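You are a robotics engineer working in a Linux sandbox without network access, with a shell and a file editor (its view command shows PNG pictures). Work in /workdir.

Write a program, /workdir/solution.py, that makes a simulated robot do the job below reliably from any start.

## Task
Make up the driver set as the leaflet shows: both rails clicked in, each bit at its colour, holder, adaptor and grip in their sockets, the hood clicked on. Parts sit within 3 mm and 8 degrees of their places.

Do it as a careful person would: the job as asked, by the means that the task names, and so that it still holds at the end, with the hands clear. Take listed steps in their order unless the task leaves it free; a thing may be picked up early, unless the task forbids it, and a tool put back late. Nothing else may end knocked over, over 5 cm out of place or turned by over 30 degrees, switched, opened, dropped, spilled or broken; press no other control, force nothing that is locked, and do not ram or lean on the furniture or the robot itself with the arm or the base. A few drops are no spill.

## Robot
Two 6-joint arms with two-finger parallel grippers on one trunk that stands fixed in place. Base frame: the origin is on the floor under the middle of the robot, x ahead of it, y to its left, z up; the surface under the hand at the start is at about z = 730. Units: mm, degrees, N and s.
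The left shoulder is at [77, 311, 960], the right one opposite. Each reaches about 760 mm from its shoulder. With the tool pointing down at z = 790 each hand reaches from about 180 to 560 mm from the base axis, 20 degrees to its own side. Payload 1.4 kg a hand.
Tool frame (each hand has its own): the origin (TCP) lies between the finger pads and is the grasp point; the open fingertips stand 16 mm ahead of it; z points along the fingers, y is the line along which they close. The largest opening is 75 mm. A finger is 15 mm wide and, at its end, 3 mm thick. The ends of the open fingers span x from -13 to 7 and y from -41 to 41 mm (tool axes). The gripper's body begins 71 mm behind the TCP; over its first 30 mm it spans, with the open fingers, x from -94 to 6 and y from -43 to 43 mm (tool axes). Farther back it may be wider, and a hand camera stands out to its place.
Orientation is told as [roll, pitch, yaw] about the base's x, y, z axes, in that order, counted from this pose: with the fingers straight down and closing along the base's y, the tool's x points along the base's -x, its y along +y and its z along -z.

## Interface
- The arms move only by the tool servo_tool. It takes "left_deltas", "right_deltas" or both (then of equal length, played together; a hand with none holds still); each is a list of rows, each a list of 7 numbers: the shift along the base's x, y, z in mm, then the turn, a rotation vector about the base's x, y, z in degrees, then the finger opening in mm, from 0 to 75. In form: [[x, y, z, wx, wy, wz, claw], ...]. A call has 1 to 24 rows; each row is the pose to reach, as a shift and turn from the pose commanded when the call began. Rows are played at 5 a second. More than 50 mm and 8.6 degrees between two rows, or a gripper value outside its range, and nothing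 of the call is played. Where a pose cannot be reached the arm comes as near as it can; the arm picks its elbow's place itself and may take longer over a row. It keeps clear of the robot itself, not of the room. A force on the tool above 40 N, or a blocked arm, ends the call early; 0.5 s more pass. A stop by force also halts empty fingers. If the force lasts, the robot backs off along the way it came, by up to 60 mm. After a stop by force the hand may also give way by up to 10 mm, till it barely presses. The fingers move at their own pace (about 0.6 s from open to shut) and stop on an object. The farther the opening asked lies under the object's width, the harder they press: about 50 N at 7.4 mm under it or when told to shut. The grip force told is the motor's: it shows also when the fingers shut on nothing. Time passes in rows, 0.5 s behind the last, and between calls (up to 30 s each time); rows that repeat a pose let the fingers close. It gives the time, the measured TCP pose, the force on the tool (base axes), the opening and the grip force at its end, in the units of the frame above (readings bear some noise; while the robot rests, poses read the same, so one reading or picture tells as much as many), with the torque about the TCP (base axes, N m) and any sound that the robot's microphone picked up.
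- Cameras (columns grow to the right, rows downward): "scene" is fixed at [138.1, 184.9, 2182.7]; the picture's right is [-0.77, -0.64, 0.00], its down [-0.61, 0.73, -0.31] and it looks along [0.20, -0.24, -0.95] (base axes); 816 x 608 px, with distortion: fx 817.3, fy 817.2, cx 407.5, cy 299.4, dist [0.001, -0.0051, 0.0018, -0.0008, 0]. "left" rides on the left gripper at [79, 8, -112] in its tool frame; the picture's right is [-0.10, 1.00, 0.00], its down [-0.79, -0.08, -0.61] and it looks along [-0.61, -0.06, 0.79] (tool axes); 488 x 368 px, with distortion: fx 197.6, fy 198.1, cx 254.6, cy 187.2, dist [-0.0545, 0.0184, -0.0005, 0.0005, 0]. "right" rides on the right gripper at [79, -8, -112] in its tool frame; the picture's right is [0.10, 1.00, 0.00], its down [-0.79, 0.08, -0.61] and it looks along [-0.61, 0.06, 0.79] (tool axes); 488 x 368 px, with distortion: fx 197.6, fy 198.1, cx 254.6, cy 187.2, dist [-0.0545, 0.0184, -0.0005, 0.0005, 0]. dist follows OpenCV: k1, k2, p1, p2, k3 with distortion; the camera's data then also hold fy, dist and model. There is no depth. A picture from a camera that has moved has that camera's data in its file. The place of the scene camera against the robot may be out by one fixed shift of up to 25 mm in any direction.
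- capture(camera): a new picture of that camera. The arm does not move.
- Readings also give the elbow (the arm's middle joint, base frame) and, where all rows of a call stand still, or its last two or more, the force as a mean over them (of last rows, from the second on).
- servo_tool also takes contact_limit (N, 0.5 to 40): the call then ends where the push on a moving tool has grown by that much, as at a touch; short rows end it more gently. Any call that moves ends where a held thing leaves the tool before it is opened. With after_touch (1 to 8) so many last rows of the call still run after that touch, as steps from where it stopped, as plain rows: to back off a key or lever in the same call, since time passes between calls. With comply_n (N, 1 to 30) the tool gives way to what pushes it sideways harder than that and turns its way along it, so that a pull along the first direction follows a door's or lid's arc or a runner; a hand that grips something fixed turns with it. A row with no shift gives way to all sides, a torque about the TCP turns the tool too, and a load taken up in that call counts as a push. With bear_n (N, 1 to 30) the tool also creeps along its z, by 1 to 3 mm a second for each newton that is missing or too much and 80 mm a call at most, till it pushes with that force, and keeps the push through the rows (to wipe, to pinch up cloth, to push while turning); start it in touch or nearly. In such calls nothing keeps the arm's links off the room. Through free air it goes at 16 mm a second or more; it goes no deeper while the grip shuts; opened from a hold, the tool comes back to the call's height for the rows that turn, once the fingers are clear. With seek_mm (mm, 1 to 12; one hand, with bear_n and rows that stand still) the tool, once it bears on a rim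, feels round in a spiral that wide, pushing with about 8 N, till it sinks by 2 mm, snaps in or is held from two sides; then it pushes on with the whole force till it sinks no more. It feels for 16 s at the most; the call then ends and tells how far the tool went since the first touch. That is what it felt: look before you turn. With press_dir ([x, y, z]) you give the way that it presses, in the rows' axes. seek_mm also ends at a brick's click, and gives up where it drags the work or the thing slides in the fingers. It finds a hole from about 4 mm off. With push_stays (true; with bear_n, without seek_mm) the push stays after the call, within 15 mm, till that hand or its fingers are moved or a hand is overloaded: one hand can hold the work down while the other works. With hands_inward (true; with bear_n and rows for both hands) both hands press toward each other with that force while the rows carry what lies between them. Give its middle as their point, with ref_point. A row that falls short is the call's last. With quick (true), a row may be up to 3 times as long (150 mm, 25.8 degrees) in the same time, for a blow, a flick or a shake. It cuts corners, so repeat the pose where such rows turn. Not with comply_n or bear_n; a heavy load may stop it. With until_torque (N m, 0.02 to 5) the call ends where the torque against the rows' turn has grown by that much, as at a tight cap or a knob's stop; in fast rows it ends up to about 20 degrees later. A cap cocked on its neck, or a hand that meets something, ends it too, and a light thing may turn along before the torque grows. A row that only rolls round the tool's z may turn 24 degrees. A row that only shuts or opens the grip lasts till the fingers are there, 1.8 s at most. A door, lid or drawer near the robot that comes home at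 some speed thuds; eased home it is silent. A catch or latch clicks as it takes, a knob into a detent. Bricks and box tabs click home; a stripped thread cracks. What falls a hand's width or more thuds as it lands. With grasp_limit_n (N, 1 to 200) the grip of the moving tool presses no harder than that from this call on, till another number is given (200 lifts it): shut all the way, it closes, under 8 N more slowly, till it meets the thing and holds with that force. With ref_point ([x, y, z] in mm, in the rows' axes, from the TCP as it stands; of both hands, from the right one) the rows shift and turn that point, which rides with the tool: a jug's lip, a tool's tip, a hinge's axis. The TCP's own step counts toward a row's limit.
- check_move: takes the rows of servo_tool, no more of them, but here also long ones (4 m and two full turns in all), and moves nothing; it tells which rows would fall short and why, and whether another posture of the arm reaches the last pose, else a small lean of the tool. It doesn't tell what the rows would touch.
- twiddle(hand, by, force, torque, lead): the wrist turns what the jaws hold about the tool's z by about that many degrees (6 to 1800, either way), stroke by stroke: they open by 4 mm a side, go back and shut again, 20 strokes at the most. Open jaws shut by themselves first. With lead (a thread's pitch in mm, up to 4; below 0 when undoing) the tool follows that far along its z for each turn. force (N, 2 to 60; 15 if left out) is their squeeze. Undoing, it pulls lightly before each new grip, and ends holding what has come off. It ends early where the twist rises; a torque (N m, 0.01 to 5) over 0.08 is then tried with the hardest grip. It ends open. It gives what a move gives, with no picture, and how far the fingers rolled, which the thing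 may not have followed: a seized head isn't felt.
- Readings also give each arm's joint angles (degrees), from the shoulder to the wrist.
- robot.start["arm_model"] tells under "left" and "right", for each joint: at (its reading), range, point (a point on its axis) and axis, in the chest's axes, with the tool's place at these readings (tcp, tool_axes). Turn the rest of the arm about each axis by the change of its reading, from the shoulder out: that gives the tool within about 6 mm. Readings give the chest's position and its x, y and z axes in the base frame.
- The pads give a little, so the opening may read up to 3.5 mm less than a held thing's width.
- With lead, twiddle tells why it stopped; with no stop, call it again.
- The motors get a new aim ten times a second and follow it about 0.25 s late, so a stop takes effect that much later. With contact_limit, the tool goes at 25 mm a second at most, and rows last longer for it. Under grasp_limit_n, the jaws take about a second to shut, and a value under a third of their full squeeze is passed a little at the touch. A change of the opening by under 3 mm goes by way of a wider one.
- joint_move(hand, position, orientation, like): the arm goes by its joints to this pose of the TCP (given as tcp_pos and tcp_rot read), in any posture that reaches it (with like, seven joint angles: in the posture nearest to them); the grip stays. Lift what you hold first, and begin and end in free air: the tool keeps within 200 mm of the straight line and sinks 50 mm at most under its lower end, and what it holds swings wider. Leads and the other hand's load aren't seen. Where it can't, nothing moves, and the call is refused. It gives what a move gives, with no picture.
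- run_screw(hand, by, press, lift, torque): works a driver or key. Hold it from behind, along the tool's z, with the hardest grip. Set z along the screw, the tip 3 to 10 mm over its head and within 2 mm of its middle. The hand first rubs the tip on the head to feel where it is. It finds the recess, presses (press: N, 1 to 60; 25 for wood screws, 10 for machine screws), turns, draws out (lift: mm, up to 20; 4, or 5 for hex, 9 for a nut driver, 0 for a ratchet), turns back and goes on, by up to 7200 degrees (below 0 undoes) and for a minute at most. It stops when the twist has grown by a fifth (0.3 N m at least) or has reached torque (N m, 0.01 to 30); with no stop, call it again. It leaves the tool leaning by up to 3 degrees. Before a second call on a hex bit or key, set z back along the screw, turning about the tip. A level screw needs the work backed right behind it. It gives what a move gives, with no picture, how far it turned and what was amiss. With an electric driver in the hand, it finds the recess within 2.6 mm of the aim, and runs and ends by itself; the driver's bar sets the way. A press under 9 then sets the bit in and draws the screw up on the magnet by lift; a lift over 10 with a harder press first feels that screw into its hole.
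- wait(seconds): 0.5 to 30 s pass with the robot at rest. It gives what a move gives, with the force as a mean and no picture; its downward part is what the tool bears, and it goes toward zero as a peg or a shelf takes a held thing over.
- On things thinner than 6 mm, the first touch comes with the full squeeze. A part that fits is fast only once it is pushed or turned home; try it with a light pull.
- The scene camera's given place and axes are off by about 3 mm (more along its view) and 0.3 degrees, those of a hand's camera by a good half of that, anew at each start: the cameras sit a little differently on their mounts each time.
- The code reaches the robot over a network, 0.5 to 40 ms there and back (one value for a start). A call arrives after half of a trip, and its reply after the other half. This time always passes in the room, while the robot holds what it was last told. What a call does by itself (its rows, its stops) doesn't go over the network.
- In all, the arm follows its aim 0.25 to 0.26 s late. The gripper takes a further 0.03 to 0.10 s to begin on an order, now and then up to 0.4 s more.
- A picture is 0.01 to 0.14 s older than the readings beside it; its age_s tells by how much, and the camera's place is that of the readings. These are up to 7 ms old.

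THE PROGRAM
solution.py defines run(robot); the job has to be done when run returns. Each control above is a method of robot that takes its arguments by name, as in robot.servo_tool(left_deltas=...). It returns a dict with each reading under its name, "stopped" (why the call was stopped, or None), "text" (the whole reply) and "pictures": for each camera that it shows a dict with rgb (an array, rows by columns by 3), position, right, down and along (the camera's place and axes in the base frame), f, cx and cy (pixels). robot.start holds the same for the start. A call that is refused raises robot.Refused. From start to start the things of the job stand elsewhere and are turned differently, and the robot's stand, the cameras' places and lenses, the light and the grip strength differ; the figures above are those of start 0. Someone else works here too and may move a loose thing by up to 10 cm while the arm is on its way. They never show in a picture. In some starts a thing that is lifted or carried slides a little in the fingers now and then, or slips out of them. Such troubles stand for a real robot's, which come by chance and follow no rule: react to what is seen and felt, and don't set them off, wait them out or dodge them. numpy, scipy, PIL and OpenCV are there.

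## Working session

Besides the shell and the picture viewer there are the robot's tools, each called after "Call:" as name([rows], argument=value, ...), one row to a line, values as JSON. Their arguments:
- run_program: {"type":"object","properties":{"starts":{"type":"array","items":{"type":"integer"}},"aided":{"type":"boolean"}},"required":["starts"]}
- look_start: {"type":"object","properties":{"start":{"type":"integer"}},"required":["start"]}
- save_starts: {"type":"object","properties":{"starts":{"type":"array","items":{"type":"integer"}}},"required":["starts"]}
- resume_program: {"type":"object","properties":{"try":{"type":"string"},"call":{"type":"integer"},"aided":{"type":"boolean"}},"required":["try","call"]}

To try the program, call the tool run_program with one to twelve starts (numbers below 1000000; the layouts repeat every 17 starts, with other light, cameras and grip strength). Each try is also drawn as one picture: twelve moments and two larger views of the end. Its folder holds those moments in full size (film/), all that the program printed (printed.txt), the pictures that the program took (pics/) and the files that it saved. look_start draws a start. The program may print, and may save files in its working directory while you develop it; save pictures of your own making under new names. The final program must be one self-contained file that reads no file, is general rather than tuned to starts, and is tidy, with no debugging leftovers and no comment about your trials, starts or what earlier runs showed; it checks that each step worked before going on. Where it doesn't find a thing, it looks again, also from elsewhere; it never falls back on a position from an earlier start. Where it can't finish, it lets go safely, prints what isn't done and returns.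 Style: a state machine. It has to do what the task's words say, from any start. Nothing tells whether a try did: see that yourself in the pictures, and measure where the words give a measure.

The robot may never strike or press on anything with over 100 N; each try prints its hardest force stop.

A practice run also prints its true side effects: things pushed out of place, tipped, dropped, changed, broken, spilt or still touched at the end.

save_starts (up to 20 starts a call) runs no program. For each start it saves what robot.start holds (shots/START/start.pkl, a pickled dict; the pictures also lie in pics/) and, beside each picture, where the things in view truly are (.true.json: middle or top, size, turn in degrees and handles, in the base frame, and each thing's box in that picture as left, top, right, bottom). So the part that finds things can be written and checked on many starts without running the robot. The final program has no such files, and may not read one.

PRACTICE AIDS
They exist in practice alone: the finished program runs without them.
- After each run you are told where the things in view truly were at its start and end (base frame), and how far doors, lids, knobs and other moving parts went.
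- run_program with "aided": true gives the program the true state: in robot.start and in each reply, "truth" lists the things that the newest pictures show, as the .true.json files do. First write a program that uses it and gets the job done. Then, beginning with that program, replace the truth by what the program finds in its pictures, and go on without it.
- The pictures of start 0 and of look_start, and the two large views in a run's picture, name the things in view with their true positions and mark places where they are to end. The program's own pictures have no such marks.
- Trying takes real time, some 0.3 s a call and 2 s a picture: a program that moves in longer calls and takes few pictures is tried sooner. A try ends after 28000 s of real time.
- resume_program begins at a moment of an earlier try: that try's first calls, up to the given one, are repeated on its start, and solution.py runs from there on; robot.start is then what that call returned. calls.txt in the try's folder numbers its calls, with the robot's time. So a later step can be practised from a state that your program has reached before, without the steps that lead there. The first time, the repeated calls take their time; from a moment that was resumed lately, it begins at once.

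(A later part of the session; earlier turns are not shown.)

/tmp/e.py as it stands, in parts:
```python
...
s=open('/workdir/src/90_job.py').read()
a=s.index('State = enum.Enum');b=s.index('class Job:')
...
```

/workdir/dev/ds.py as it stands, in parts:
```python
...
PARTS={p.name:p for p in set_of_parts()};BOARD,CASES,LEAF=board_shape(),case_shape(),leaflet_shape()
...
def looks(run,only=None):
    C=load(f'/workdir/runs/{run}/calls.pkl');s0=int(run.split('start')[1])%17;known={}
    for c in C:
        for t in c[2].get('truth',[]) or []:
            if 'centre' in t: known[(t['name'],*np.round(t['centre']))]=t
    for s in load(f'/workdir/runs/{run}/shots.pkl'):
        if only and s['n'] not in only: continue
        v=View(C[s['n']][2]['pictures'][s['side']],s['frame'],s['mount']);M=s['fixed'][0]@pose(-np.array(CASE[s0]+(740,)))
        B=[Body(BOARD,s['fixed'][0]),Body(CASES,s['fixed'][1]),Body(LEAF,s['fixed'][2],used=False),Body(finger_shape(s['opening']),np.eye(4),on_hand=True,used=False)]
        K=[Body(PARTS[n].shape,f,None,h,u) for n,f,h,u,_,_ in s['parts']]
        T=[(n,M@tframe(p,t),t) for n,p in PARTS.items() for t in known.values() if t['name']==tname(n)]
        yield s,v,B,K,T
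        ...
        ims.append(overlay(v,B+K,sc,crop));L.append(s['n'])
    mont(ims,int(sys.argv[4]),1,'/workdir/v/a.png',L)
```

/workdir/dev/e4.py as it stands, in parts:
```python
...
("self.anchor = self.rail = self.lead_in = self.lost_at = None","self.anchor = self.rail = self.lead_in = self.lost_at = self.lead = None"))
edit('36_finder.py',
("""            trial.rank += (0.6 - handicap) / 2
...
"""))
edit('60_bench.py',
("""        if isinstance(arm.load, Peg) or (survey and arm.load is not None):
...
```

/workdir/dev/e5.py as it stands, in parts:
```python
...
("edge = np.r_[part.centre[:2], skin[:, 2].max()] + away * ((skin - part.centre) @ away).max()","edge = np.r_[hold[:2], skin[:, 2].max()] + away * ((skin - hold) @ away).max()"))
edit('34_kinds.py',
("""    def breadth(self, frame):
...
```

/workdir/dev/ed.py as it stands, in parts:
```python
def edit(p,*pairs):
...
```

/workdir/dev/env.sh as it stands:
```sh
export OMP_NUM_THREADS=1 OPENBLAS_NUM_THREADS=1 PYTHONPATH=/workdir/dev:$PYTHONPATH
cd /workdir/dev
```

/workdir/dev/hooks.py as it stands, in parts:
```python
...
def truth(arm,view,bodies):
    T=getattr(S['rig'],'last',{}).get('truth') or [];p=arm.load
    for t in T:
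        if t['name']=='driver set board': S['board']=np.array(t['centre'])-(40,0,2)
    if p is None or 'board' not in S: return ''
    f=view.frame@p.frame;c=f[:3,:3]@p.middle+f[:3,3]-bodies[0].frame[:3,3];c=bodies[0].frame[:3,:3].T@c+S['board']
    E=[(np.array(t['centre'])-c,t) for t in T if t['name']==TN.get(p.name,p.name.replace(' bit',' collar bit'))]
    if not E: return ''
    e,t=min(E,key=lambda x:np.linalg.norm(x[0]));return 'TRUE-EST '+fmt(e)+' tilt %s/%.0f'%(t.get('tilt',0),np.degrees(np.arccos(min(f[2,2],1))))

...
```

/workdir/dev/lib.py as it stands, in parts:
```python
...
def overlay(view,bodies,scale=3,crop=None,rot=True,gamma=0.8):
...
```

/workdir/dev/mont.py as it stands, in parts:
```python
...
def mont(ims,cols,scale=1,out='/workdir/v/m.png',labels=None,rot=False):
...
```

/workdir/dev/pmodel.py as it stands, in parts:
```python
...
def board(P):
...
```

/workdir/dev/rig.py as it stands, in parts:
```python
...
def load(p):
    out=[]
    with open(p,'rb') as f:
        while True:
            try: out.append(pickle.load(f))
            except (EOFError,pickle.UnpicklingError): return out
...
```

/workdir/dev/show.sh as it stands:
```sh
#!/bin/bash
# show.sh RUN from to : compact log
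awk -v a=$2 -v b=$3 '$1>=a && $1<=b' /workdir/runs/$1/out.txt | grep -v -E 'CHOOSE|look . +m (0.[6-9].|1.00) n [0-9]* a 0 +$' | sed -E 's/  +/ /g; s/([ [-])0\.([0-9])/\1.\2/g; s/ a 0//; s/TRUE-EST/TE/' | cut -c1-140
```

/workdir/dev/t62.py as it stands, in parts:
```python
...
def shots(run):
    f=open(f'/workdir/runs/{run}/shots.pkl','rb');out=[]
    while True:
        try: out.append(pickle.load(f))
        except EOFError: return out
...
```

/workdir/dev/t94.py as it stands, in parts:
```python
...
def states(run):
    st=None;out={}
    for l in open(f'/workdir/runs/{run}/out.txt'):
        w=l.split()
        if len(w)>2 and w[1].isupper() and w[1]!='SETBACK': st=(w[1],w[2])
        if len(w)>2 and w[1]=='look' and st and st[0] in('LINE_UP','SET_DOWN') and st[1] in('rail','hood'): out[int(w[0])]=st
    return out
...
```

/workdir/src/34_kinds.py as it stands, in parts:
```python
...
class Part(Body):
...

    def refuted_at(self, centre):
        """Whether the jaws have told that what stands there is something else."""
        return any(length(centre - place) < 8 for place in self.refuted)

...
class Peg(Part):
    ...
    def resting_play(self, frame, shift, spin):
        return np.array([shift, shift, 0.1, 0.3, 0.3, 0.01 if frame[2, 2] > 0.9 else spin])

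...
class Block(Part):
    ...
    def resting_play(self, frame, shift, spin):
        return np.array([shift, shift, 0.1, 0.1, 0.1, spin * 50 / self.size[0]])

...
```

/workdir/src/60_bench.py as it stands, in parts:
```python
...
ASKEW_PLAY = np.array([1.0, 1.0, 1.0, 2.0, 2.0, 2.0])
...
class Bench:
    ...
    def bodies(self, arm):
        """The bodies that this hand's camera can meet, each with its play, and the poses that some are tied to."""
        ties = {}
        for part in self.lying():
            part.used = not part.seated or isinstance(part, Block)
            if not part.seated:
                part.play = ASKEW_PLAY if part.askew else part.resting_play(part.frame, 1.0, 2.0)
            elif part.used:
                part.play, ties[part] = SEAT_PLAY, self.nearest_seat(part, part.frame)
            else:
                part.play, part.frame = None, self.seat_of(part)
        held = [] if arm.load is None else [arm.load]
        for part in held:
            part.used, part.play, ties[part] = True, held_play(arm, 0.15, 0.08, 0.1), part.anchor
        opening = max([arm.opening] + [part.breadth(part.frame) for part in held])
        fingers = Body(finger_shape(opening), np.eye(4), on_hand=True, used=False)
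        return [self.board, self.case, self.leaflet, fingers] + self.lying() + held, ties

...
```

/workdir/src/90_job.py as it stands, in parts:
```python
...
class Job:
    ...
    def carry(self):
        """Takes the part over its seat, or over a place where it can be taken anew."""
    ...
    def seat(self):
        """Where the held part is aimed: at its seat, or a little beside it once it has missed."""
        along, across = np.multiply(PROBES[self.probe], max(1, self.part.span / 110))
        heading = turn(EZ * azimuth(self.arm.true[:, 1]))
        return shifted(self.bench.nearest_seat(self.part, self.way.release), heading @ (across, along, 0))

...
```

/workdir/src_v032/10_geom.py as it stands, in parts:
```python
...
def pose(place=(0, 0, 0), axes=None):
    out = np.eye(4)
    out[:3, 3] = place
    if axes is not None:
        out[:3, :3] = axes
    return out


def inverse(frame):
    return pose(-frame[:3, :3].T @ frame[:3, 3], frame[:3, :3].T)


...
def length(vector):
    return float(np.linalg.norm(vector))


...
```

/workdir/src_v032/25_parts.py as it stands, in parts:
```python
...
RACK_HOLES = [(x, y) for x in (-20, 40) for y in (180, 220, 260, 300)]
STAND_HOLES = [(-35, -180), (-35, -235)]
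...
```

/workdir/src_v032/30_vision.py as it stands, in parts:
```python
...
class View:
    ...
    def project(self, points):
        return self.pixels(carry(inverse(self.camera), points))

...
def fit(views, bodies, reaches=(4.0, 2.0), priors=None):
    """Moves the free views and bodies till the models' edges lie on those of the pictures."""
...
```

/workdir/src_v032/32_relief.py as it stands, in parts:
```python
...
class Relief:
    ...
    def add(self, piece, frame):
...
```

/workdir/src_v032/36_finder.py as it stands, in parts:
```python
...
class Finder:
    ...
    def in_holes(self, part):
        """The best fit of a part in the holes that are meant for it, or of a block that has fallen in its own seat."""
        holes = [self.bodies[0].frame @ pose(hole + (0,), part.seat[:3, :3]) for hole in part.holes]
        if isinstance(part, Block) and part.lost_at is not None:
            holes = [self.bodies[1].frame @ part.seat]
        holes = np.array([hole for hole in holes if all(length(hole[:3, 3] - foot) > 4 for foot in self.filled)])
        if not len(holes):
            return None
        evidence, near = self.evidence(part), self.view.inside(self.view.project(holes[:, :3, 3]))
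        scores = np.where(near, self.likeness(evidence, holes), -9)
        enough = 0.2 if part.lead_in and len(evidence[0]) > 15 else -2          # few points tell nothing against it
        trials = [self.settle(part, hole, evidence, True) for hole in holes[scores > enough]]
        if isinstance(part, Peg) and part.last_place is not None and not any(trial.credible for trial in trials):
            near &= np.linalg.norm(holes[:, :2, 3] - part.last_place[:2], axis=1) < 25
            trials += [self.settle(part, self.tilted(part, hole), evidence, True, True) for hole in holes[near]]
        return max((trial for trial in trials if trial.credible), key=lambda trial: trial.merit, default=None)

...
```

```bash
cd /workdir && . dev/env.sh && ./show.sh 041_start161 357 500 | grep -v -E "trimmed|check |SURVEY" | cut -c1-125 | head -75
```

```text
357 APPROACH holder left
357 pick right l19 t0 True [55.4]
361 doubt holder 26.95 .24
361 FIND holder right
363 found holder [-35.2 -235.1 27.0] [-.01 .00 1.00] -.04 .96 False True
363 APPROACH holder right
363 pick right l19 t0 True [55.3]
365 GRASP holder right
367 align [-2.5 -2.2 .02 -.01 .05 .11] 2.34
369 shut 10.50 [14.3 .00 44.1]
371 look r m .70 n 236 held .49 TE [-.18 2.8 -.79] tilt 1/1
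371 slid holder [.55 -.02 1.6 .10 -.01 -.04] .49 .64 42.15 42.00
371 lifted 10.50
371 CARRY holder right
371 way .01 seat l20 t0 [62.2]
373 look r m .92 n 924 held .99 TE [-2.6 1.16 2.4] tilt 1/0
374 LINE_UP holder right
375 look r m .92 n 885 held .78 TE [-2.0 .92 2.0] tilt 0/1
375 align [1.08 -.69 -.97 -.38 -.31 -.01] 1.52
380 look r m .93 n 908 held .81 TE [-1.8 1.8 1.6] tilt 1/0
380 align [.22 1.27 1.6 .12 -.14 .57] .98
385 dip -> [-.83 .01 11.3 -.08 .53 -.80]
385 SLIP_IN holder right
387 look r m .93 n 908 held .84 TE [-2.2 1.04 2.0] tilt 1/0
387 push 5 2 .00 -> [.37 .43 11.0 .23 -.06 -.80] [3.5 2.5 9.7] 
389 look r m .92 n 910 held .84 TE [-2.3 1.04 2.0] tilt 1/0
389 push 6 3 .00 -> [.51 .40 11.0 .18 -.10 -.79] [.70 .30 9.1] 
391 look r m .86 n 910 held .84 TE [-2.5 1.11 1.9] tilt 1/1
391 push 2 3 8 -> [.89 1.38 11.1 .25 -.43 7.3] [1.9 2.4 2.6] 
393 look r m .86 n 903 held .66 TE [-2.8 .22 2.1] tilt 1/1
393 push 2 3 8 -> [1.00 2.3 10.9 .33 -.38 15.2] [4.9 4.1 3.6] 
395 look r m .88 n 761 held .58 TE [-2.8 -.47 2.1] tilt 1/1
395 push 2 3 8 -> [.76 3.1 10.9 .52 -.19 23.4] [1.30 1.9 2.5] 
397 look r m .87 n 963 held .55 TE [-2.6 -.17 2.1] tilt 1/1
397 push 2 3 8 -> [.60 3.7 10.9 .40 -.12 31.5] [4.2 4.9 2.0] 
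399 look r m .87 n 1037 held .60 TE [-2.6 -.85 2.1] tilt 1/1
399 push 2 3 8 -> [.46 4.4 11.0 .45 -.09 39.4] [4.0 4.8 2.9] 
401 look r m .87 n 994 held .59 TE [-2.2 -1.27 2.0] tilt 1/1
401 push 2 3 8 -> [.02 4.9 11.1 .55 -.01 47.3] [3.4 2.8 1.7] 
403 look r m .90 n 995 held .55 TE [-1.9 -1.9 1.9] tilt 1/1
403 push 2 3 8 -> [-.22 5.5 11.1 .46 -.01 55.5] [1.20 2.0 5.3] 
405 look r m .87 n 983 held .59 TE [-2.8 -1.05 2.0] tilt 1/1
405 push 2 3 -8 -> [.44 4.7 11.0 .60 .21 47.6] [-3.9 -3.7 5.5] 
407 look r m .86 n 1033 held .60 TE [-3.1 -.88 2.1] tilt 1/0
407 push 2 3 -8 -> [.90 4.2 11.0 .01 .21 39.9] [-2.7 -2.6 6.0] 
409 look r m .86 n 952 held .58 TE [-2.2 -.22 2.1] tilt 1/0
409 push 2 3 -8 -> [1.14 3.6 11.0 .31 -.16 32.3] [-4.9 -4.8 5.5] 
411 look r m .89 n 769 held .54 TE [-2.3 -.64 2.2] tilt 1/0
411 push 2 3 -8 -> [1.26 3.0 10.9 .30 -.09 24.6] [-2.9 -2.3 5.2] 
413 look r m .84 n 878 held .60 TE [-2.5 .02 2.2] tilt 1/0
413 push 2 3 -8 -> [1.31 2.3 10.9 .27 .19 16.9] [-5.1 -5.1 4.3] 
415 look r m .86 n 908 held .82 TE [-2.4 .82 2.0] tilt 0/0
415 push 2 3 -8 -> [1.29 1.50 11.0 .16 .24 9.0] [-5.3 -5.0 3.1] 
417 look r m .92 n 882 held .84 TE [-2.1 1.40 2.0] tilt 0/0
417 push 2 3 -8 -> [1.05 .86 11.1 -.09 .18 1.23] [-5.7 -4.8 4.8] 
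417 BACK_OFF holder right
419 LINE_UP holder right
420 look r m .92 n 882 held .82 TE [-2.0 1.25 2.0] tilt 0/1
420 align [.31 1.6 1.9 .37 -.59 -1.18] 1.24
429 look r m .92 n 891 held .83 TE [-2.5 1.43 1.9] tilt 0/0
429 align [-.24 .75 .86 .28 -.52 -2.4] .84
431 dip -> [-.50 -.37 10.9 -.43 1.04 2.5]
431 SLIP_IN holder right
433 look r m .88 n 892 held .84 TE [-2.6 1.36 2.0] tilt 1/1
433 push 5 2 .00 -> [.82 .43 11.1 .36 -.12 2.5] [3.6 2.6 1.8] 
435 look r m .87 n 888 held .84 TE [-2.7 1.29 2.1] tilt 1/1
435 push 6 3 .00 -> [.96 .43 11.0 .35 -.20 2.4] [-.50 -.70 9.3] 
437 look r m .85 n 913 held .78 TE [-2.8 .39 2.0] tilt 1/1
437 push 2 3 8 -> [1.17 1.46 11.0 .16 -.41 10.1] [5.0 3.9 3.4] 
439 look r m .84 n 878 held .65 TE [-2.8 .64 2.2] tilt 1/1
439 push 2 3 8 -> [1.04 2.5 10.9 .35 -.24 18.2] [4.3 4.6 2.7] 
441 look r m .90 n 849 held .59 TE [-2.5 .24 2.1] tilt 1/1
441 push 2 3 8 -> [.55 3.2 10.9 .54 -.14 26.3] [5.2 4.4 2.5] 
443 look r m .86 n 999 held .62 TE [-3.1 -.99 2.1] tilt 1/1
443 push 2 3 8 -> [-.02 3.6 11.0 .48 -.10 34.4] [2.7 2.9 2.2] 
```

```bash
cd /workdir && . dev/env.sh && ./show.sh 041_start185 53 104 | grep -v -E "check |SURVEY|face" | cut -c1-125 | head -48; ./show.sh 041_start178 498 520 | grep -v -E "check |SURVEY|face" | cut -c1-165 | head -20
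```

```text
53 FIND rail right
55 found rail [193.0 -27.4 2.6] [-.08 -.38 .92] .23 .83 True False
55 EXAMINE rail right
57 doubt rail 106.00 .60
57 found rail [185.6 -27.5 5.2] [-.10 -.48 .87] 1.08 .72 True False
62 doubt rail 106.00 .80
62 found rail [192.9 -26.5 3.1] [-.08 -.35 .93] .42 .89 True False
62 APPROACH rail right
62 pick right l35 t40 False [41.5]
64 doubt rail 147.00 .73
64 GRASP rail right
66 align [.34 -2.3 -1.7 .38 .07 -.06] 2.04
68 trimmed [-.20 -.00 .43 -.09 -.22 -.16]
69 floor -5.94 2.37 [-3.7 -1.7 8.2]
70 floor -.61 1.76 [-6.7 -2.3 8.0]
73 shut .00 [26.2 -7.0 -8.5]
73 SETBACK the jaws are empty
73 RECOVER rail right
75 FIND rail right
77 found rail [208.7 -21.6 -1.9] [-.00 1.00 .00] .53 .86 False False
77 APPROACH rail right
77 pick right l20 t29 False [18.6]
79 doubt rail 108.00 .97
79 found rail [208.4 -22.2 -1.9] [-.00 1.00 -.00] .21 .97 False False
79 GRASP rail right
81 align [-.70 .38 -1.9 -.10 .08 .09] 1.43
83 trimmed [.72 -.18 -.70 .07 -.12 -.16]
84 floor -11.47 -2.81 [-2.0 -.30 8.7]
85 floor -.11 -2.92 [-6.4 -2.0 8.3]
88 shut 13.40 [2.1 -7.0 12.2]
90 look r m .92 n 248 held .80 TE [.68 -2.5 -2.4] tilt 68/65
90 lifted 13.30
90 CARRY rail right
90 way 18.72 [-61.0 60.0 8.0] l19 t0 [122.2]
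93 look r m .94 n 608 held .88 TE [.24 1.26 -2.1] tilt 93/90
93 SET_DOWN rail right
95 look r m .89 n 565 held .61 TE [.49 .92 -.89] tilt 92/90
95 align [.49 1.8 .60 .01 .01 -.67] .43
95 trimmed [.10 .37 .18 .01 .01 -.07]
96 LET_GO rail right
101 FIND rail right
103 found rail [-68.2 59.7 8.0] [-.00 1.00 .00] 1.35 .73 False False
103 APPROACH rail right
103 pick right l20 t0 False [118.9]
498 doubt hood 126.00 .90
498 APPROACH hood right
498 pick right l19 t0 True [59.7]
500 doubt hood 188.00 .91
500 found hood [60.2 -255.5 29.9] [-.00 -.00 1.00] .91 .92 False False
500 GRASP hood right
502 align [-1.02 -2.4 .73 -.11 .02 .01] 1.88
503 trimmed [-.13 -.15 .31 .16 -.08 -.13]
504 shut 57.80 [14.8 .00 49.6]
505 SETBACK stopped in row 12 (right hand): the held thing left the tool; the commanded pose is now the measured one
505 RECOVER hood right
507 SETBACK the jaws are empty
507 RECOVER hood right
508 FIND hood right
510 found hood [57.7 -256.1 29.8] [.00 .00 1.00] 1.41 .94 False False
510 APPROACH hood right
510 pick right l19 t0 True [38.2]
512 doubt hood 194.00 .99
512 found hood [58.1 -255.7 29.8] [.00 -.00 1.00] 1.36 .99 False False
512 GRASP hood right
```

```bash
cd /workdir && . dev/env.sh && cat > t97.py <<'E'
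from ds import *
# how far racked pegs are estimated from their holes at the last look before the jaws shut
import glob
rows=[]
for d in sorted(glob.glob('/workdir/runs/04[01]_start*'))+sorted(glob.glob('/workdir/runs/03[89]_start*')):
    S=load(d+'/shots.pkl');L=[l.split() for l in open(d+'/out.txt')];name=None;done=set()
    for w in L:
        if len(w)>2 and w[1]=='GRASP': name=' '.join(w[2:-1])
        if len(w)>2 and w[1]=='shut' and (name=='holder' or 'bit' in name) and name not in done:
            done.add(name);s=[x for x in S if x['n']<int(w[0])][-1]
            f=[p[1] for p in s['parts'] if p[0]==name][0];q=inverse(s['fixed'][0])@f
            H=np.array(RACK_HOLES+STAND_HOLES);off=q[:2,3]-H[np.linalg.norm(H-q[:2,3],axis=1).argmin()]
            top=carry(q,(0,0,PARTS[name].waist))[:2]-q[:2,3]+off
            rows.append((d.split('/')[-1][1:3]+'/'+d.split('start')[1],name,off,top,q[2,3]))
for kind in('holder','bit'):
    r=[x for x in rows if kind in x[1]];print(kind,len(r),'waist off mean',np.mean([x[3] for x in r],0),'pct',np.percentile([length(x[3]) for x in r],[50,90,97,100]),'z',np.percentile([x[4] for x in r],[0,50,100]))
print([(x[0],x[1],x[3].round(1),round(x[4],1)) for x in rows if length(x[3])>1.3])
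E
python3 t97.py; ./show.sh 041_start161 359 373 | cut -c1-125
```

```text
holder 44 waist off mean [-1.65  1.02] pct [ 0.51  2.29  2.82 99.01] z [-0.05  0.02  5.93]
bit 352 waist off mean [-0.06 -0.06] pct [0.32 0.66 0.83 5.25] z [-0.36 -0.01  0.34]
[('40/161', 'holder', array([-67.8,  72.2]), np.float64(5.9)), ('40/162', 'holder', array([-0.8, -2. ]), np.float64(-0.0)), ('40/163', 'holder', array([-0.6, -1.7]), np.float64(-0.0)), ('40/167', 'holder', array([ 0.1, -1.9]), np.float64(-0.0)), ('40/169', 'purple bit', array([ 0.3, -1.3]), np.float64(-0.1)), ('41/161', 'holder', array([ 1.1, -2.7]), np.float64(0.0)), ('41/171', 'holder', array([ 0.8, -1.5]), np.float64(0.1)), ('41/172', 'holder', array([-0.7, -1.8]), np.float64(0.0)), ('41/178', 'holder', array([-0.6, -2.3]), np.float64(0.0)), ('41/184', 'holder', array([-0.6, -1.8]), np.float64(0.0)), ('38/141', 'holder', array([-0.1, -2.5]), np.float64(-0.0)), ('38/143', 'holder', array([-0.2, -1.4]), np.float64(0.0)), ('38/144', 'holder', array([-2.5, -0.5]), np.float64(0.1)), ('39/148', 'holder', array([-0.4, -1.4]), np.float64(-0.0)), ('39/150', 'pink bit', array([-2.5, -4.6]), np.float64(-0.2)), ('39/155', 'holder', array([-0.5, -2.1]), np.float64(0.0))]
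361 doubt holder 26.95 .24
361 FIND holder right
361 SURVEY holder right
363 found holder [-35.2 -235.1 27.0] [-.01 .00 1.00] -.04 .96 False True
363 APPROACH holder right
363 pick right l19 t0 True [55.3]
365 GRASP holder right
367 align [-2.5 -2.2 .02 -.01 .05 .11] 2.34
368 trimmed [-.18 -.41 -.08 .12 -.13 .02]
369 shut 10.50 [14.3 .00 44.1]
371 look r m .70 n 236 held .49 TE [-.18 2.8 -.79] tilt 1/1
371 slid holder [.55 -.02 1.6 .10 -.01 -.04] .49 .64 42.15 42.00
371 lifted 10.50
371 CARRY holder right
371 way .01 seat l20 t0 [62.2]
373 look r m .92 n 924 held .99 TE [-2.6 1.16 2.4] tilt 1/0
```

```bash
cd /workdir && . dev/env.sh && cat > t98.py <<'E'
from ds import *
ims=[];L=[]
for run in ['040_start162','040_start163','040_start167','041_start161','041_start171','041_start172','041_start178','038_start141','038_start144','039_start155','040_start159','041_start173']:
    W=[l.split() for l in open(f'/workdir/runs/{run}/out.txt')];name=None
    for w in W:
        if len(w)>2 and w[1]=='GRASP': name=' '.join(w[2:-1])
        if len(w)>2 and w[1]=='shut' and name=='holder': break
    n=[x['n'] for x in load(f'/workdir/runs/{run}/shots.pkl') if x['n']<int(w[0])][-1]
    for s,v,B,K,T in looks(run,[n]):
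        h=K[[p[0] for p in s['parts']].index('holder')];f0=v.frame;hole=B[0].frame@pose((-35,-235,0));est=h.frame;out=[]
        rel0=carry(inverse(f0)@est,(0,0,38))
        for play in (1.0,0.3,0.1):
            v.frame=f0;v.play=np.array([1,1,1,.4,.4,.4]);h.frame=hole;h.play=np.array([play,play,.1,.3*play,.3*play,.01])
            fit([v],B+K,(4.,2.,1.5))
            out.append('%s m%.2f d%s'%((carry(h.frame,(0,0,38))-carry(hole,(0,0,38)))[:2].round(1),h.match,(carry(inverse(v.frame)@h.frame,(0,0,38))-rel0).round(1)))
        print(run[1:3],run[9:],*out)
        x,y=v.project(carry(hole,(0,0,30))[None])[0];ims.append(overlay(v,B+K,4,(x-45,y-45,x+45,y+45)));L.append(run[9:])
mont(ims,6,1,'/workdir/v/a.png',L)
E
python3 t98.py
```

```text
40 162 [-0.6 -1.9] m0.46 d[-0.1 -0.1  0.1] [-0.2  0.1] m0.22 d[-2.  -0.   0.8] [-0.  0.] m0.25 d[-2.  -0.2  0.8]
40 163 [-0.3 -1.3] m0.50 d[-0.5 -0.2  0.2] [-0. -0.] m0.35 d[-1.7 -0.1  0.6] [-0.  0.] m0.34 d[-1.7 -0.1  0.6]
40 167 [-0.6 -1.3] m0.37 d[-0.1  0.9  0.1] [-0.   0.1] m0.30 d[-1.6  1.1  0.5] [-0.  0.] m0.30 d[-1.5  1.1  0.5]
41 161 [ 0.  -0.1] m0.50 d[ 2.5 -1.  -0.9] [ 0. -0.] m0.50 d[ 2.6 -1.1 -0.9] [ 0. -0.] m0.51 d[ 2.6 -1.1 -0.9]
41 171 [ 0.7 -1.1] m0.46 d[-0.4  0.1  0.2] [-0.1  0.1] m0.45 d[-1.4  1.   0.6] [-0.  0.] m0.50 d[-1.4  0.9  0.6]
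41 172 [-0.6 -1.5] m0.69 d[-0.3 -0.   0.3] [-0.2 -0. ] m0.77 d[-1.6  0.   1. ] [-0.1  0. ] m0.73 d[-1.7 -0.1  1. ]
41 178 [-0.4  0.5] m0.50 d[-2.6 -0.2  1. ] [-0.2  0.2] m0.50 d[-2.3 -0.4  0.8] [-0.1  0. ] m0.50 d[-2.1 -0.5  0.8]
38 141 [-0.7 -2.2] m0.45 d[-0.1  0.7  0. ] [-0.2  0. ] m0.25 d[-2.2  0.7  0.8] [-0.  0.] m0.25 d[-2.3  0.5  0.8]
38 144 [ 0.1 -0. ] m0.50 d[ 0.5  2.5 -0.1] [ 0. -0.] m0.50 d[ 0.5  2.5 -0.1] [ 0. -0.] m0.50 d[ 0.5  2.5 -0.1]
39 155 [0.1 0.7] m0.57 d[-2.5  0.2  1.4] [0.  0.2] m0.61 d[-2.1  0.   1.2] [-0.  0.] m0.59 d[-1.9  0.   1.1]
40 159 [ 0.1 -0.2] m0.59 d[-0. -0.  0.] [ 0.1 -0.1] m0.57 d[ 0.1 -0.  -0. ] [ 0. -0.] m0.61 d[ 0.1 -0.  -0.1]
41 173 [0.4 0.2] m0.57 d[ 0.1  0.1 -0. ] [0.2 0. ] m0.57 d[-0.1 -0.1  0. ] [ 0. -0.] m0.56 d[-0.1 -0.2  0. ]
```

View /workdir/v/a.png

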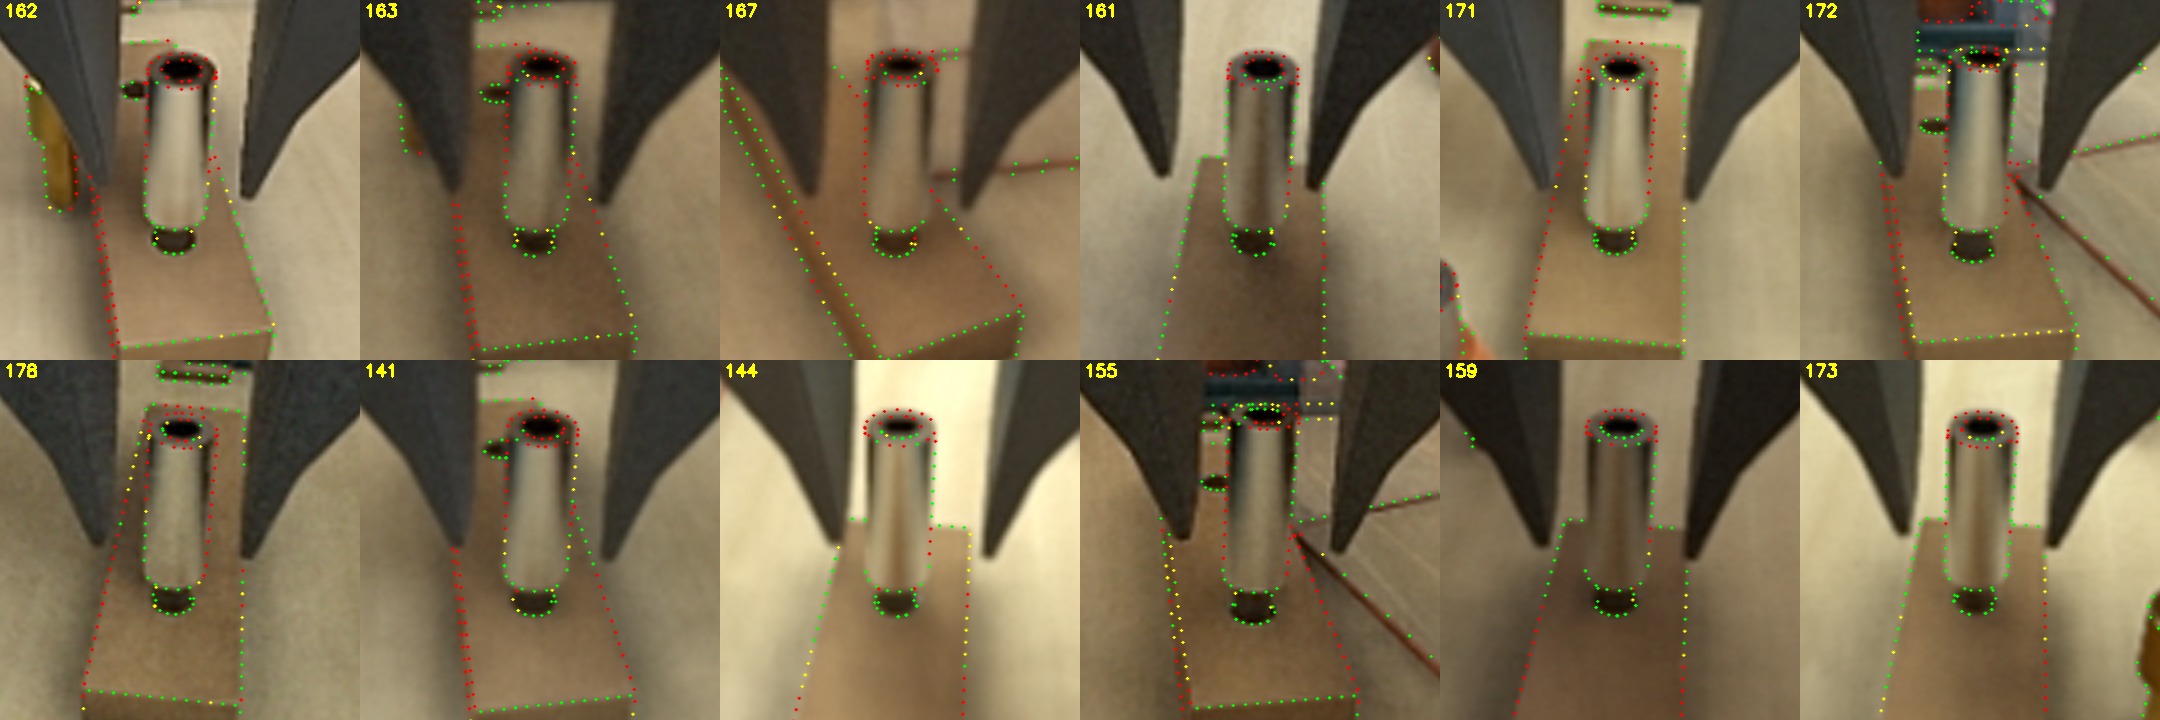

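```bash
cd /workdir && for r in 040_start162 040_start163 040_start167 041_start161 041_start171 041_start172 041_start178 038_start141 038_start144 039_start155 040_start159 041_start173; do awk -v r=$r '/GRASP holder/{on=1} /LET_GO holder/{on=0} on&&/ look .*held/{n++; if(n<=4){sub(/.*held /,""); sub(/tilt.*/,""); s=s" | "$0}} on&&/slid/{s=s" SLID"} on&&/BACK_OFF/{b++} on&&/ push /{p++} END{print r,s,"pushes",p,"backs",b}' runs/$r/out.txt | sed -E 's/  +/ /g; s/TRUE-EST//g; s/([ [-])0\.([0-9])/\1.\2/g' ; done; grep -n "TRUE-EST" dev/hooks.py
```

```text
040_start162 | .40  [.78 1.7 .04] SLID | .91  [2.4 -.26 -1.25] | .73  [2.0 -.11 -1.21] | .74  [1.35 .06 -1.35] pushes 1 backs 
040_start163 | .48  [.23 1.32 -1.9] | .92  [1.8 .22 -1.11] | .79  [1.45 .21 -1.17] | .73  [1.6 .10 -1.7] pushes 2 backs 
040_start167 | .35  [-.08 .55 -.82] SLID | .93  [.55 -.35 -1.23] | .81  [.91 .01 -1.15] | .82  [.96 -.79 -1.05] pushes 2 backs 
041_start161 | .49  [-.18 2.8 -.79] SLID | .99  [-2.6 1.16 2.4] | .78  [-2.0 .92 2.0] | .81  [-1.8 1.8 1.6] pushes 39 backs 2
041_start171 | .68  [-.31 1.10 -.49] | .92  [1.5 -.49 -.47] | .71  [1.6 -.77 -.63] | .83  [.90 -.18 -.90] pushes 2 backs 
041_start172 | .46  [.04 1.9 -.80] SLID | .88  [2.2 .61 -2.0] | .67  [1.22 -.28 -1.04] | .63  [1.9 -.13 -1.6] pushes 2 backs 
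041_start178 | .42  [.12 2.6 -.33] SLID | .90  [2.7 -1.7 -1.08] | .75  [2.0 -1.27 -1.5] | .92  [2.7 -1.22 -1.20] pushes 2 backs 
038_start141 | .30  [.74 2.2 -.74] SLID | .93  [1.8 -.11 -1.38] | .80  [2.1 .64 -1.8] | .74  [2.0 -.01 -2.2] pushes 4 backs 1
038_start144 | .72  [.03 .39 .04] | .95  [-.38 -.14 -.04] | .76  [-.80 .71 .37] | .72  [-1.01 .30 .57] pushes 2 backs 
039_start155 | .51  [1.00 1.27 -.37] SLID | .84  [2.0 -.16 -1.21] | .75  [1.17 .24 -.20] | .74  [1.03 -.23 -.33] pushes 2 backs 
040_start159 | .82  [-.64 .21 -.69] | .98  [-.29 .39 -.11] | .82  [-.44 -.11 -.08] | .78  [-.90 .43 .22] pushes 2 backs 
041_start173 | .76  [.24 -.28 -.20] | .91  [.45 -.30 .38] | .81  [-.14 .17 .13] | .81  [.24 .14 .13] pushes 1 backs 
43:    e,t=min(E,key=lambda x:np.linalg.norm(x[0]));return 'TRUE-EST '+fmt(e)+' tilt %s/%.0f'%(t.get('tilt',0),np.degrees(np.arccos(min(f[2,2],1))))
```

```bash
cd /workdir && . dev/env.sh && python3 - <<'E'
from ed import edit
edit('34_kinds.py',
("""    def refuted_at(self, centre):""","""    def in_holes(self, board):
        \"\"\"Its poses in the holes of the board that are meant for it.\"\"\"
        return [board.frame @ pose(hole + (0,), self.seat[:3, :3]) for hole in self.holes]

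    def refuted_at(self, centre):"""))
edit('36_finder.py',
("""        holes = [self.bodies[0].frame @ pose(hole + (0,), part.seat[:3, :3]) for hole in part.holes]
""","""        holes = part.in_holes(self.bodies[0])
"""))
edit('60_bench.py',
("""            if not part.seated:
                part.play = ASKEW_PLAY if part.askew else part.resting_play(part.frame, 1.0, 2.0)
""","""            holes = [hole for hole in part.in_holes(self.board) if length(hole[:3, 3] - part.frame[:3, 3]) < 4]
            if holes and not part.askew:
                part.play, ties[part] = part.resting_play(holes[0], 0.3, 0), holes[0]
            elif not part.seated:
                part.play = ASKEW_PLAY if part.askew else part.resting_play(part.frame, 1.0, 2.0)
"""))
E
cd /workdir && python3 build.py && cd dev && python3 ds.py 041_start185 '[62,64,66,77]' 1.6 2; python3 - <<'E'
from rig import load
for run,a,b in(('041_start185',60,78),('040_start168',30,48)):
    C=load(f'/workdir/runs/{run}/calls.pkl');last=None
    for n in range(a,b):
        for t in C[n][2].get('truth',[]) or []:
            if t['name']=='bit rail' and t['centre'][1]<-120:
                k=(tuple(round(x) for x in t['centre']),round(t['yaw']),round(t.get('tilt',0)))
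                if k!=last: print(run,n,C[n][0],k); last=k
E
./show.sh 040_start168 25 62 | grep -v -E "check |SURVEY|face" | cut -c1-125 | head -30
```

```text
2606 lines
041_start185 60 servo_tool ((663, -157, 743), 104, 19)
041_start185 71 servo_tool ((664, -157, 743), 104, 19)
041_start185 72 servo_tool ((678, -153, 738), 102, 90)
041_start185 73 servo_tool ((678, -153, 738), 103, 90)
040_start168 30 servo_tool ((663, -157, 743), 104, 19)
040_start168 42 servo_tool ((667, -156, 737), 101, 0)
040_start168 43 servo_tool ((684, -153, 737), 102, 0)
25 doubt rail 138.00 .72
25 doubt rail 100.00 .27
25 found rail [173.6 65.5 7.0] [.00 -.00 1.00] .98 .69 False False
25 FIND rail right
27 found rail [189.4 -27.1 3.5] [-.09 -.92 -.39] .39 .79 True False
27 EXAMINE rail right
29 doubt rail 76.00 .80
31 APPROACH rail right
31 pick right l28 t36 False [43.6]
34 doubt rail 145.00 .77
34 GRASP rail right
36 align [.34 -1.50 -1.8 1.41 -1.05 -.27] 1.71
38 trimmed [.21 -.09 -.37 -.08 -.44 -.05]
39 floor -7.42 1.70 [-4.9 -.90 7.2]
40 floor -.62 1.09 [-3.7 -.40 6.6]
43 shut .00 [28.2 -7.0 -6.5]
43 SETBACK the jaws are empty
43 RECOVER rail right
45 FIND rail right
47 found rail [214.6 -22.5 -3.0] [-.00 .00 -1.00] .60 .83 False False
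47 APPROACH rail right
47 pick right l10 t26 False [3.3]
49 doubt rail 156.00 .97
49 found rail [214.2 -22.8 -2.9] [.00 .00 -1.00] .40 .93 False False
49 GRASP rail right
51 align [-1.7 -.41 -4.9 -.35 -.04 -.45] 3.64
53 trimmed [-.41 .13 -.13 -.06 -.06 -.06]
54 align [-.20 -.11 .22 -.31 -.13 -.49] .25
54 trimmed [-.14 -.08 .16 -.08 -.03 -.07]
55 floor -9.46 -2.57 [-9.8 -2.7 7.5]
```

View /workdir/v/a.png

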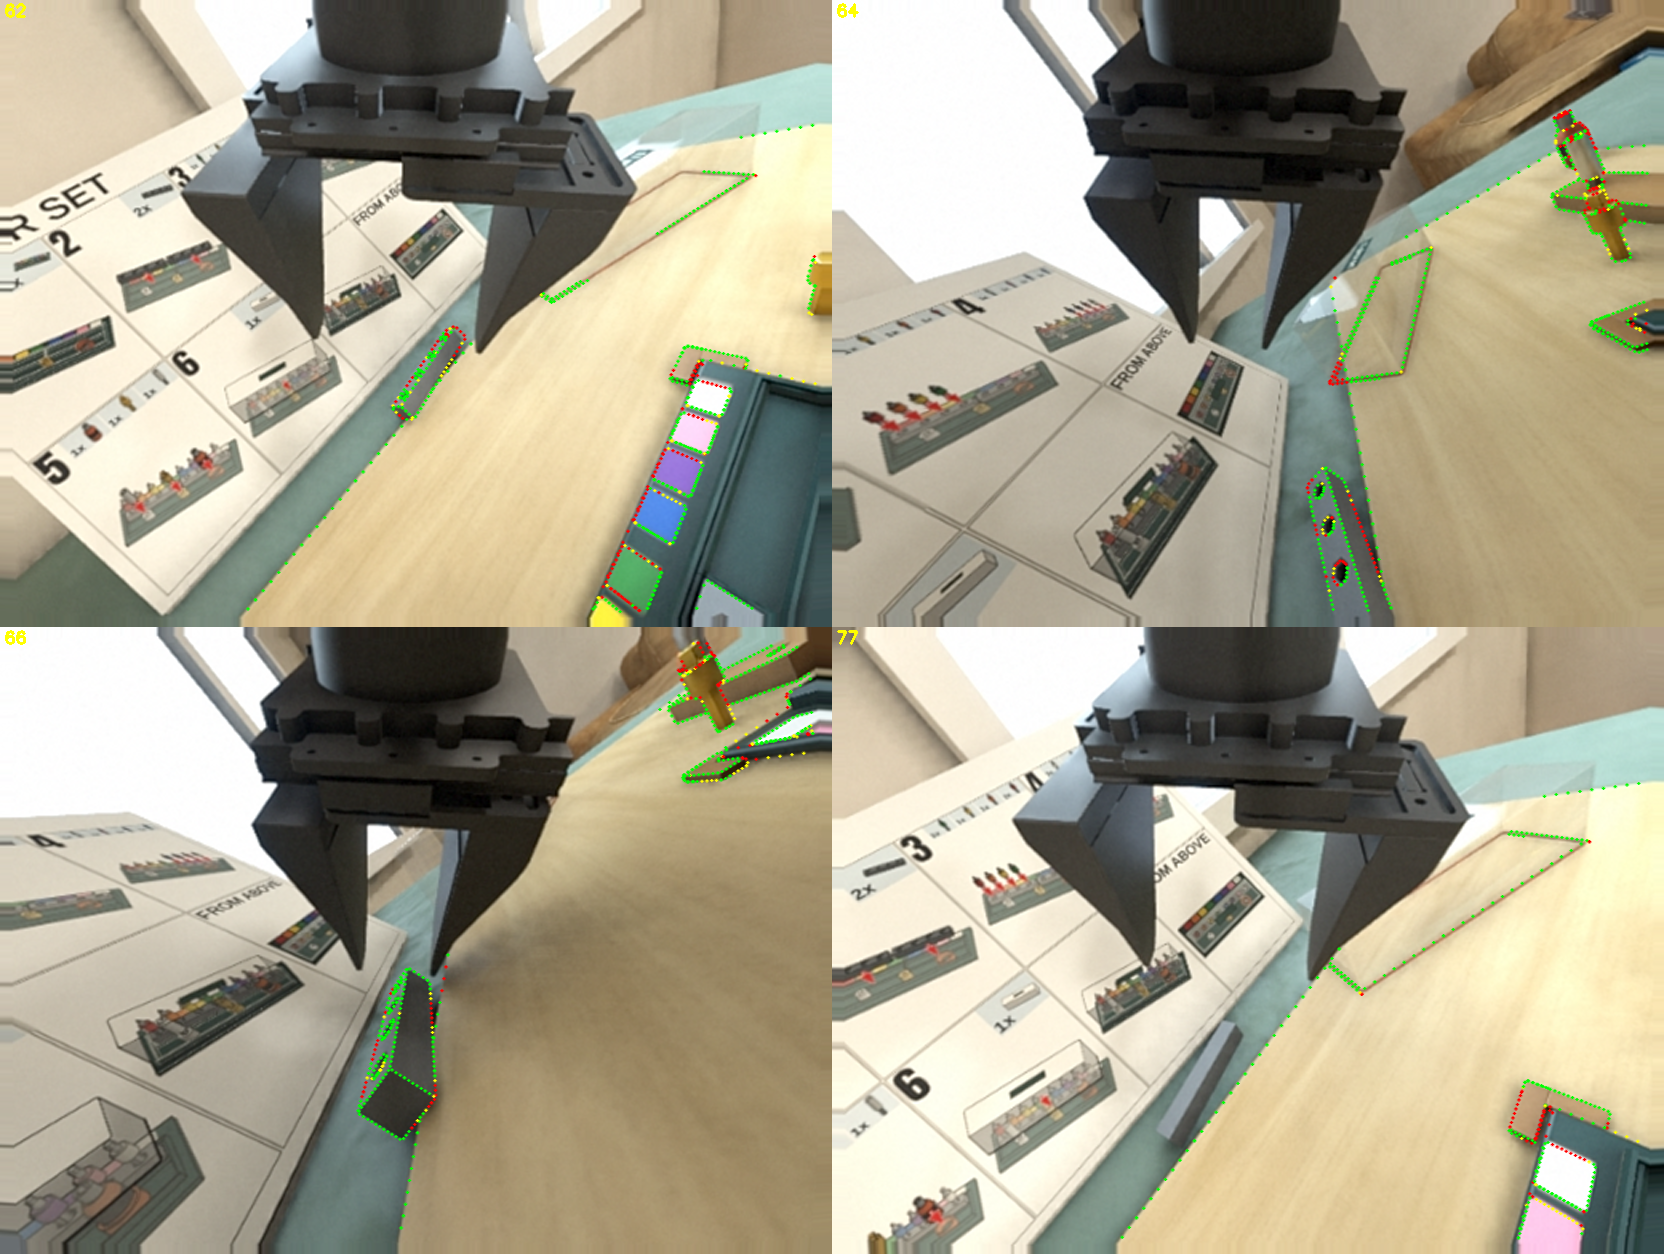

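```bash
cd /workdir; ls; cat dev/var.txt dev/limit.txt; wc -l src/*.py; cat build.py
```

```text
build.py
dev
final_v027.py
pics
runs
shots
solution.py
src
src_v016
src_v021
src_v022
src_v023
src_v024
src_v027
src_v028
src_v029
src_v030
src_v031
src_v032
start0
v
dict()
dict(setbacks=10,calls=1500,real=3500)
     1 src/05_dev.py
   101 src/10_geom.py
   104 src/20_solid.py
   119 src/25_parts.py
   297 src/30_vision.py
   101 src/32_relief.py
   247 src/34_kinds.py
   293 src/36_finder.py
    82 src/40_chain.py
   251 src/50_arm.py
   282 src/60_bench.py
   172 src/70_plan.py
   107 src/80_hands.py
   449 src/90_job.py
  2606 total
import glob,sys
text=''.join(open(f).read() for f in sorted(glob.glob('/workdir/src/*.py')))
if 'final' in sys.argv: text=''.join(l for l in text.splitlines(True) if not l.rstrip().endswith('#D'))
open('/workdir/solution.py','w').write(text);compile(text,'solution.py','exec');print(len(text.splitlines()),'lines')
```

```bash
cd /workdir; python3 build.py; diff -r src src_v032 | head -150
```

```text
2606 lines
diff -r src/34_kinds.py src_v032/34_kinds.py
53,56d52
<     def in_holes(self, board):
<         """Its poses in the holes of the board that are meant for it."""
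<         return [board.frame @ pose(hole + (0,), self.seat[:3, :3]) for hole in self.holes]
< 
71,72c67
<     """A round part that is held at its waist. A six-sided foot goes in by its lead_in at any turn, and can turn
<     by its slack to either side once it is in."""
---
>     """A round part that is held at its waist. lead_in: how far a six-sided foot goes in at any turn."""
74c69
<     def __init__(self, name, shape, seat, entry, width, waist, lead_in=None, slack=None):
---
>     def __init__(self, name, shape, seat, entry, width, waist, lead_in=None):
76c71
<         self.width, self.waist, self.lead_in, self.slack = width, waist, lead_in, slack
---
>         self.width, self.waist, self.lead_in = width, waist, lead_in
240c235
<         bit = Peg(name + " bit", bit_shape(colours), (RAIL_X, BIT_PLACES[name], 8), 12, 12, 31, 3, 16)
---
>         bit = Peg(name + " bit", bit_shape(colours), (RAIL_X, BIT_PLACES[name], 8), 12, 12, 31, 3)
243,244c238,239
<     holder = Peg("holder", holder_shape(), (SOCKET_X, 60, PLATE), 13, 12, 38, 2, 19)
<     adaptor = Peg("adaptor", adaptor_shape(), (SOCKET_X, 0, PLATE), 13, 13, 29, 2, 19)
---
>     holder = Peg("holder", holder_shape(), (SOCKET_X, 60, PLATE), 13, 12, 38, 2)
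>     adaptor = Peg("adaptor", adaptor_shape(), (SOCKET_X, 0, PLATE), 13, 13, 29, 2)
diff -r src/36_finder.py src_v032/36_finder.py
199c199
<         holes = part.in_holes(self.bodies[0])
---
>         holes = [self.bodies[0].frame @ pose(hole + (0,), part.seat[:3, :3]) for hole in part.holes]
diff -r src/60_bench.py src_v032/60_bench.py
98,101c98
<             holes = [hole for hole in part.in_holes(self.board) if length(hole[:3, 3] - part.frame[:3, 3]) < 4]
<             if holes and not part.askew:
<                 part.play, ties[part] = part.resting_play(holes[0], 0.3, 0), holes[0]
<             elif not part.seated:
---
>             if not part.seated:
diff -r src/70_plan.py src_v032/70_plan.py
11d10
< TWIST = 8.0                                 # the step by which a part is turned in its hole
162,165c161,163
<     def room_to_twist(self, arm):
<         """By how many steps the held part can be twisted in its hole the one way and the other, and a step of the
<         way with more room."""
<         frame, angles = arm.true @ self.part.frame, TWIST * np.arange(1, 8)
---
>     def twists(self, arm):
>         """Steps by which the held part can be twisted in its hole: first the way with more room, then back."""
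>         frame, angles = arm.true @ self.part.frame, np.arange(8, 57, 8)
172c170
<         return less, more, TWIST * sense
---
>         return [8 * sense] * more + [-8 * sense] * (more + min(less, 7 - more))
diff -r src/90_job.py src_v032/90_job.py
305,307c305,306
<         less, more, step = self.planner().room_to_twist(self.arm) if part.lead_in else (0, 0, 0)
<         twists = [step] * more + [-step] * (more + min(less, 7 - more))
<         square = not part.lead_in or (part.keyed and (part.tries == 1 or less + more < 3))
---
>         twists = self.planner().twists(self.arm) if part.lead_in else []
>         square = not part.lead_in or (part.keyed and part.tries == 1)
326,328c325,326
<         less, more, step = self.planner().room_to_twist(self.arm)
<         ahead = min(less + more, 4)
<         back = min(0.58 * ahead, self.part.slack / TWIST)
---
>         twists = self.planner().twists(self.arm)[:4]
>         ahead = [twist for twist in twists if twist == twists[0]]
331c329
<         for twist in [-step] * (ahead - more) + [step] * ahead + [-step * back / 2] * 2:
---
>         for twist in ahead + [-sum(ahead) * 0.27] * 2:
```

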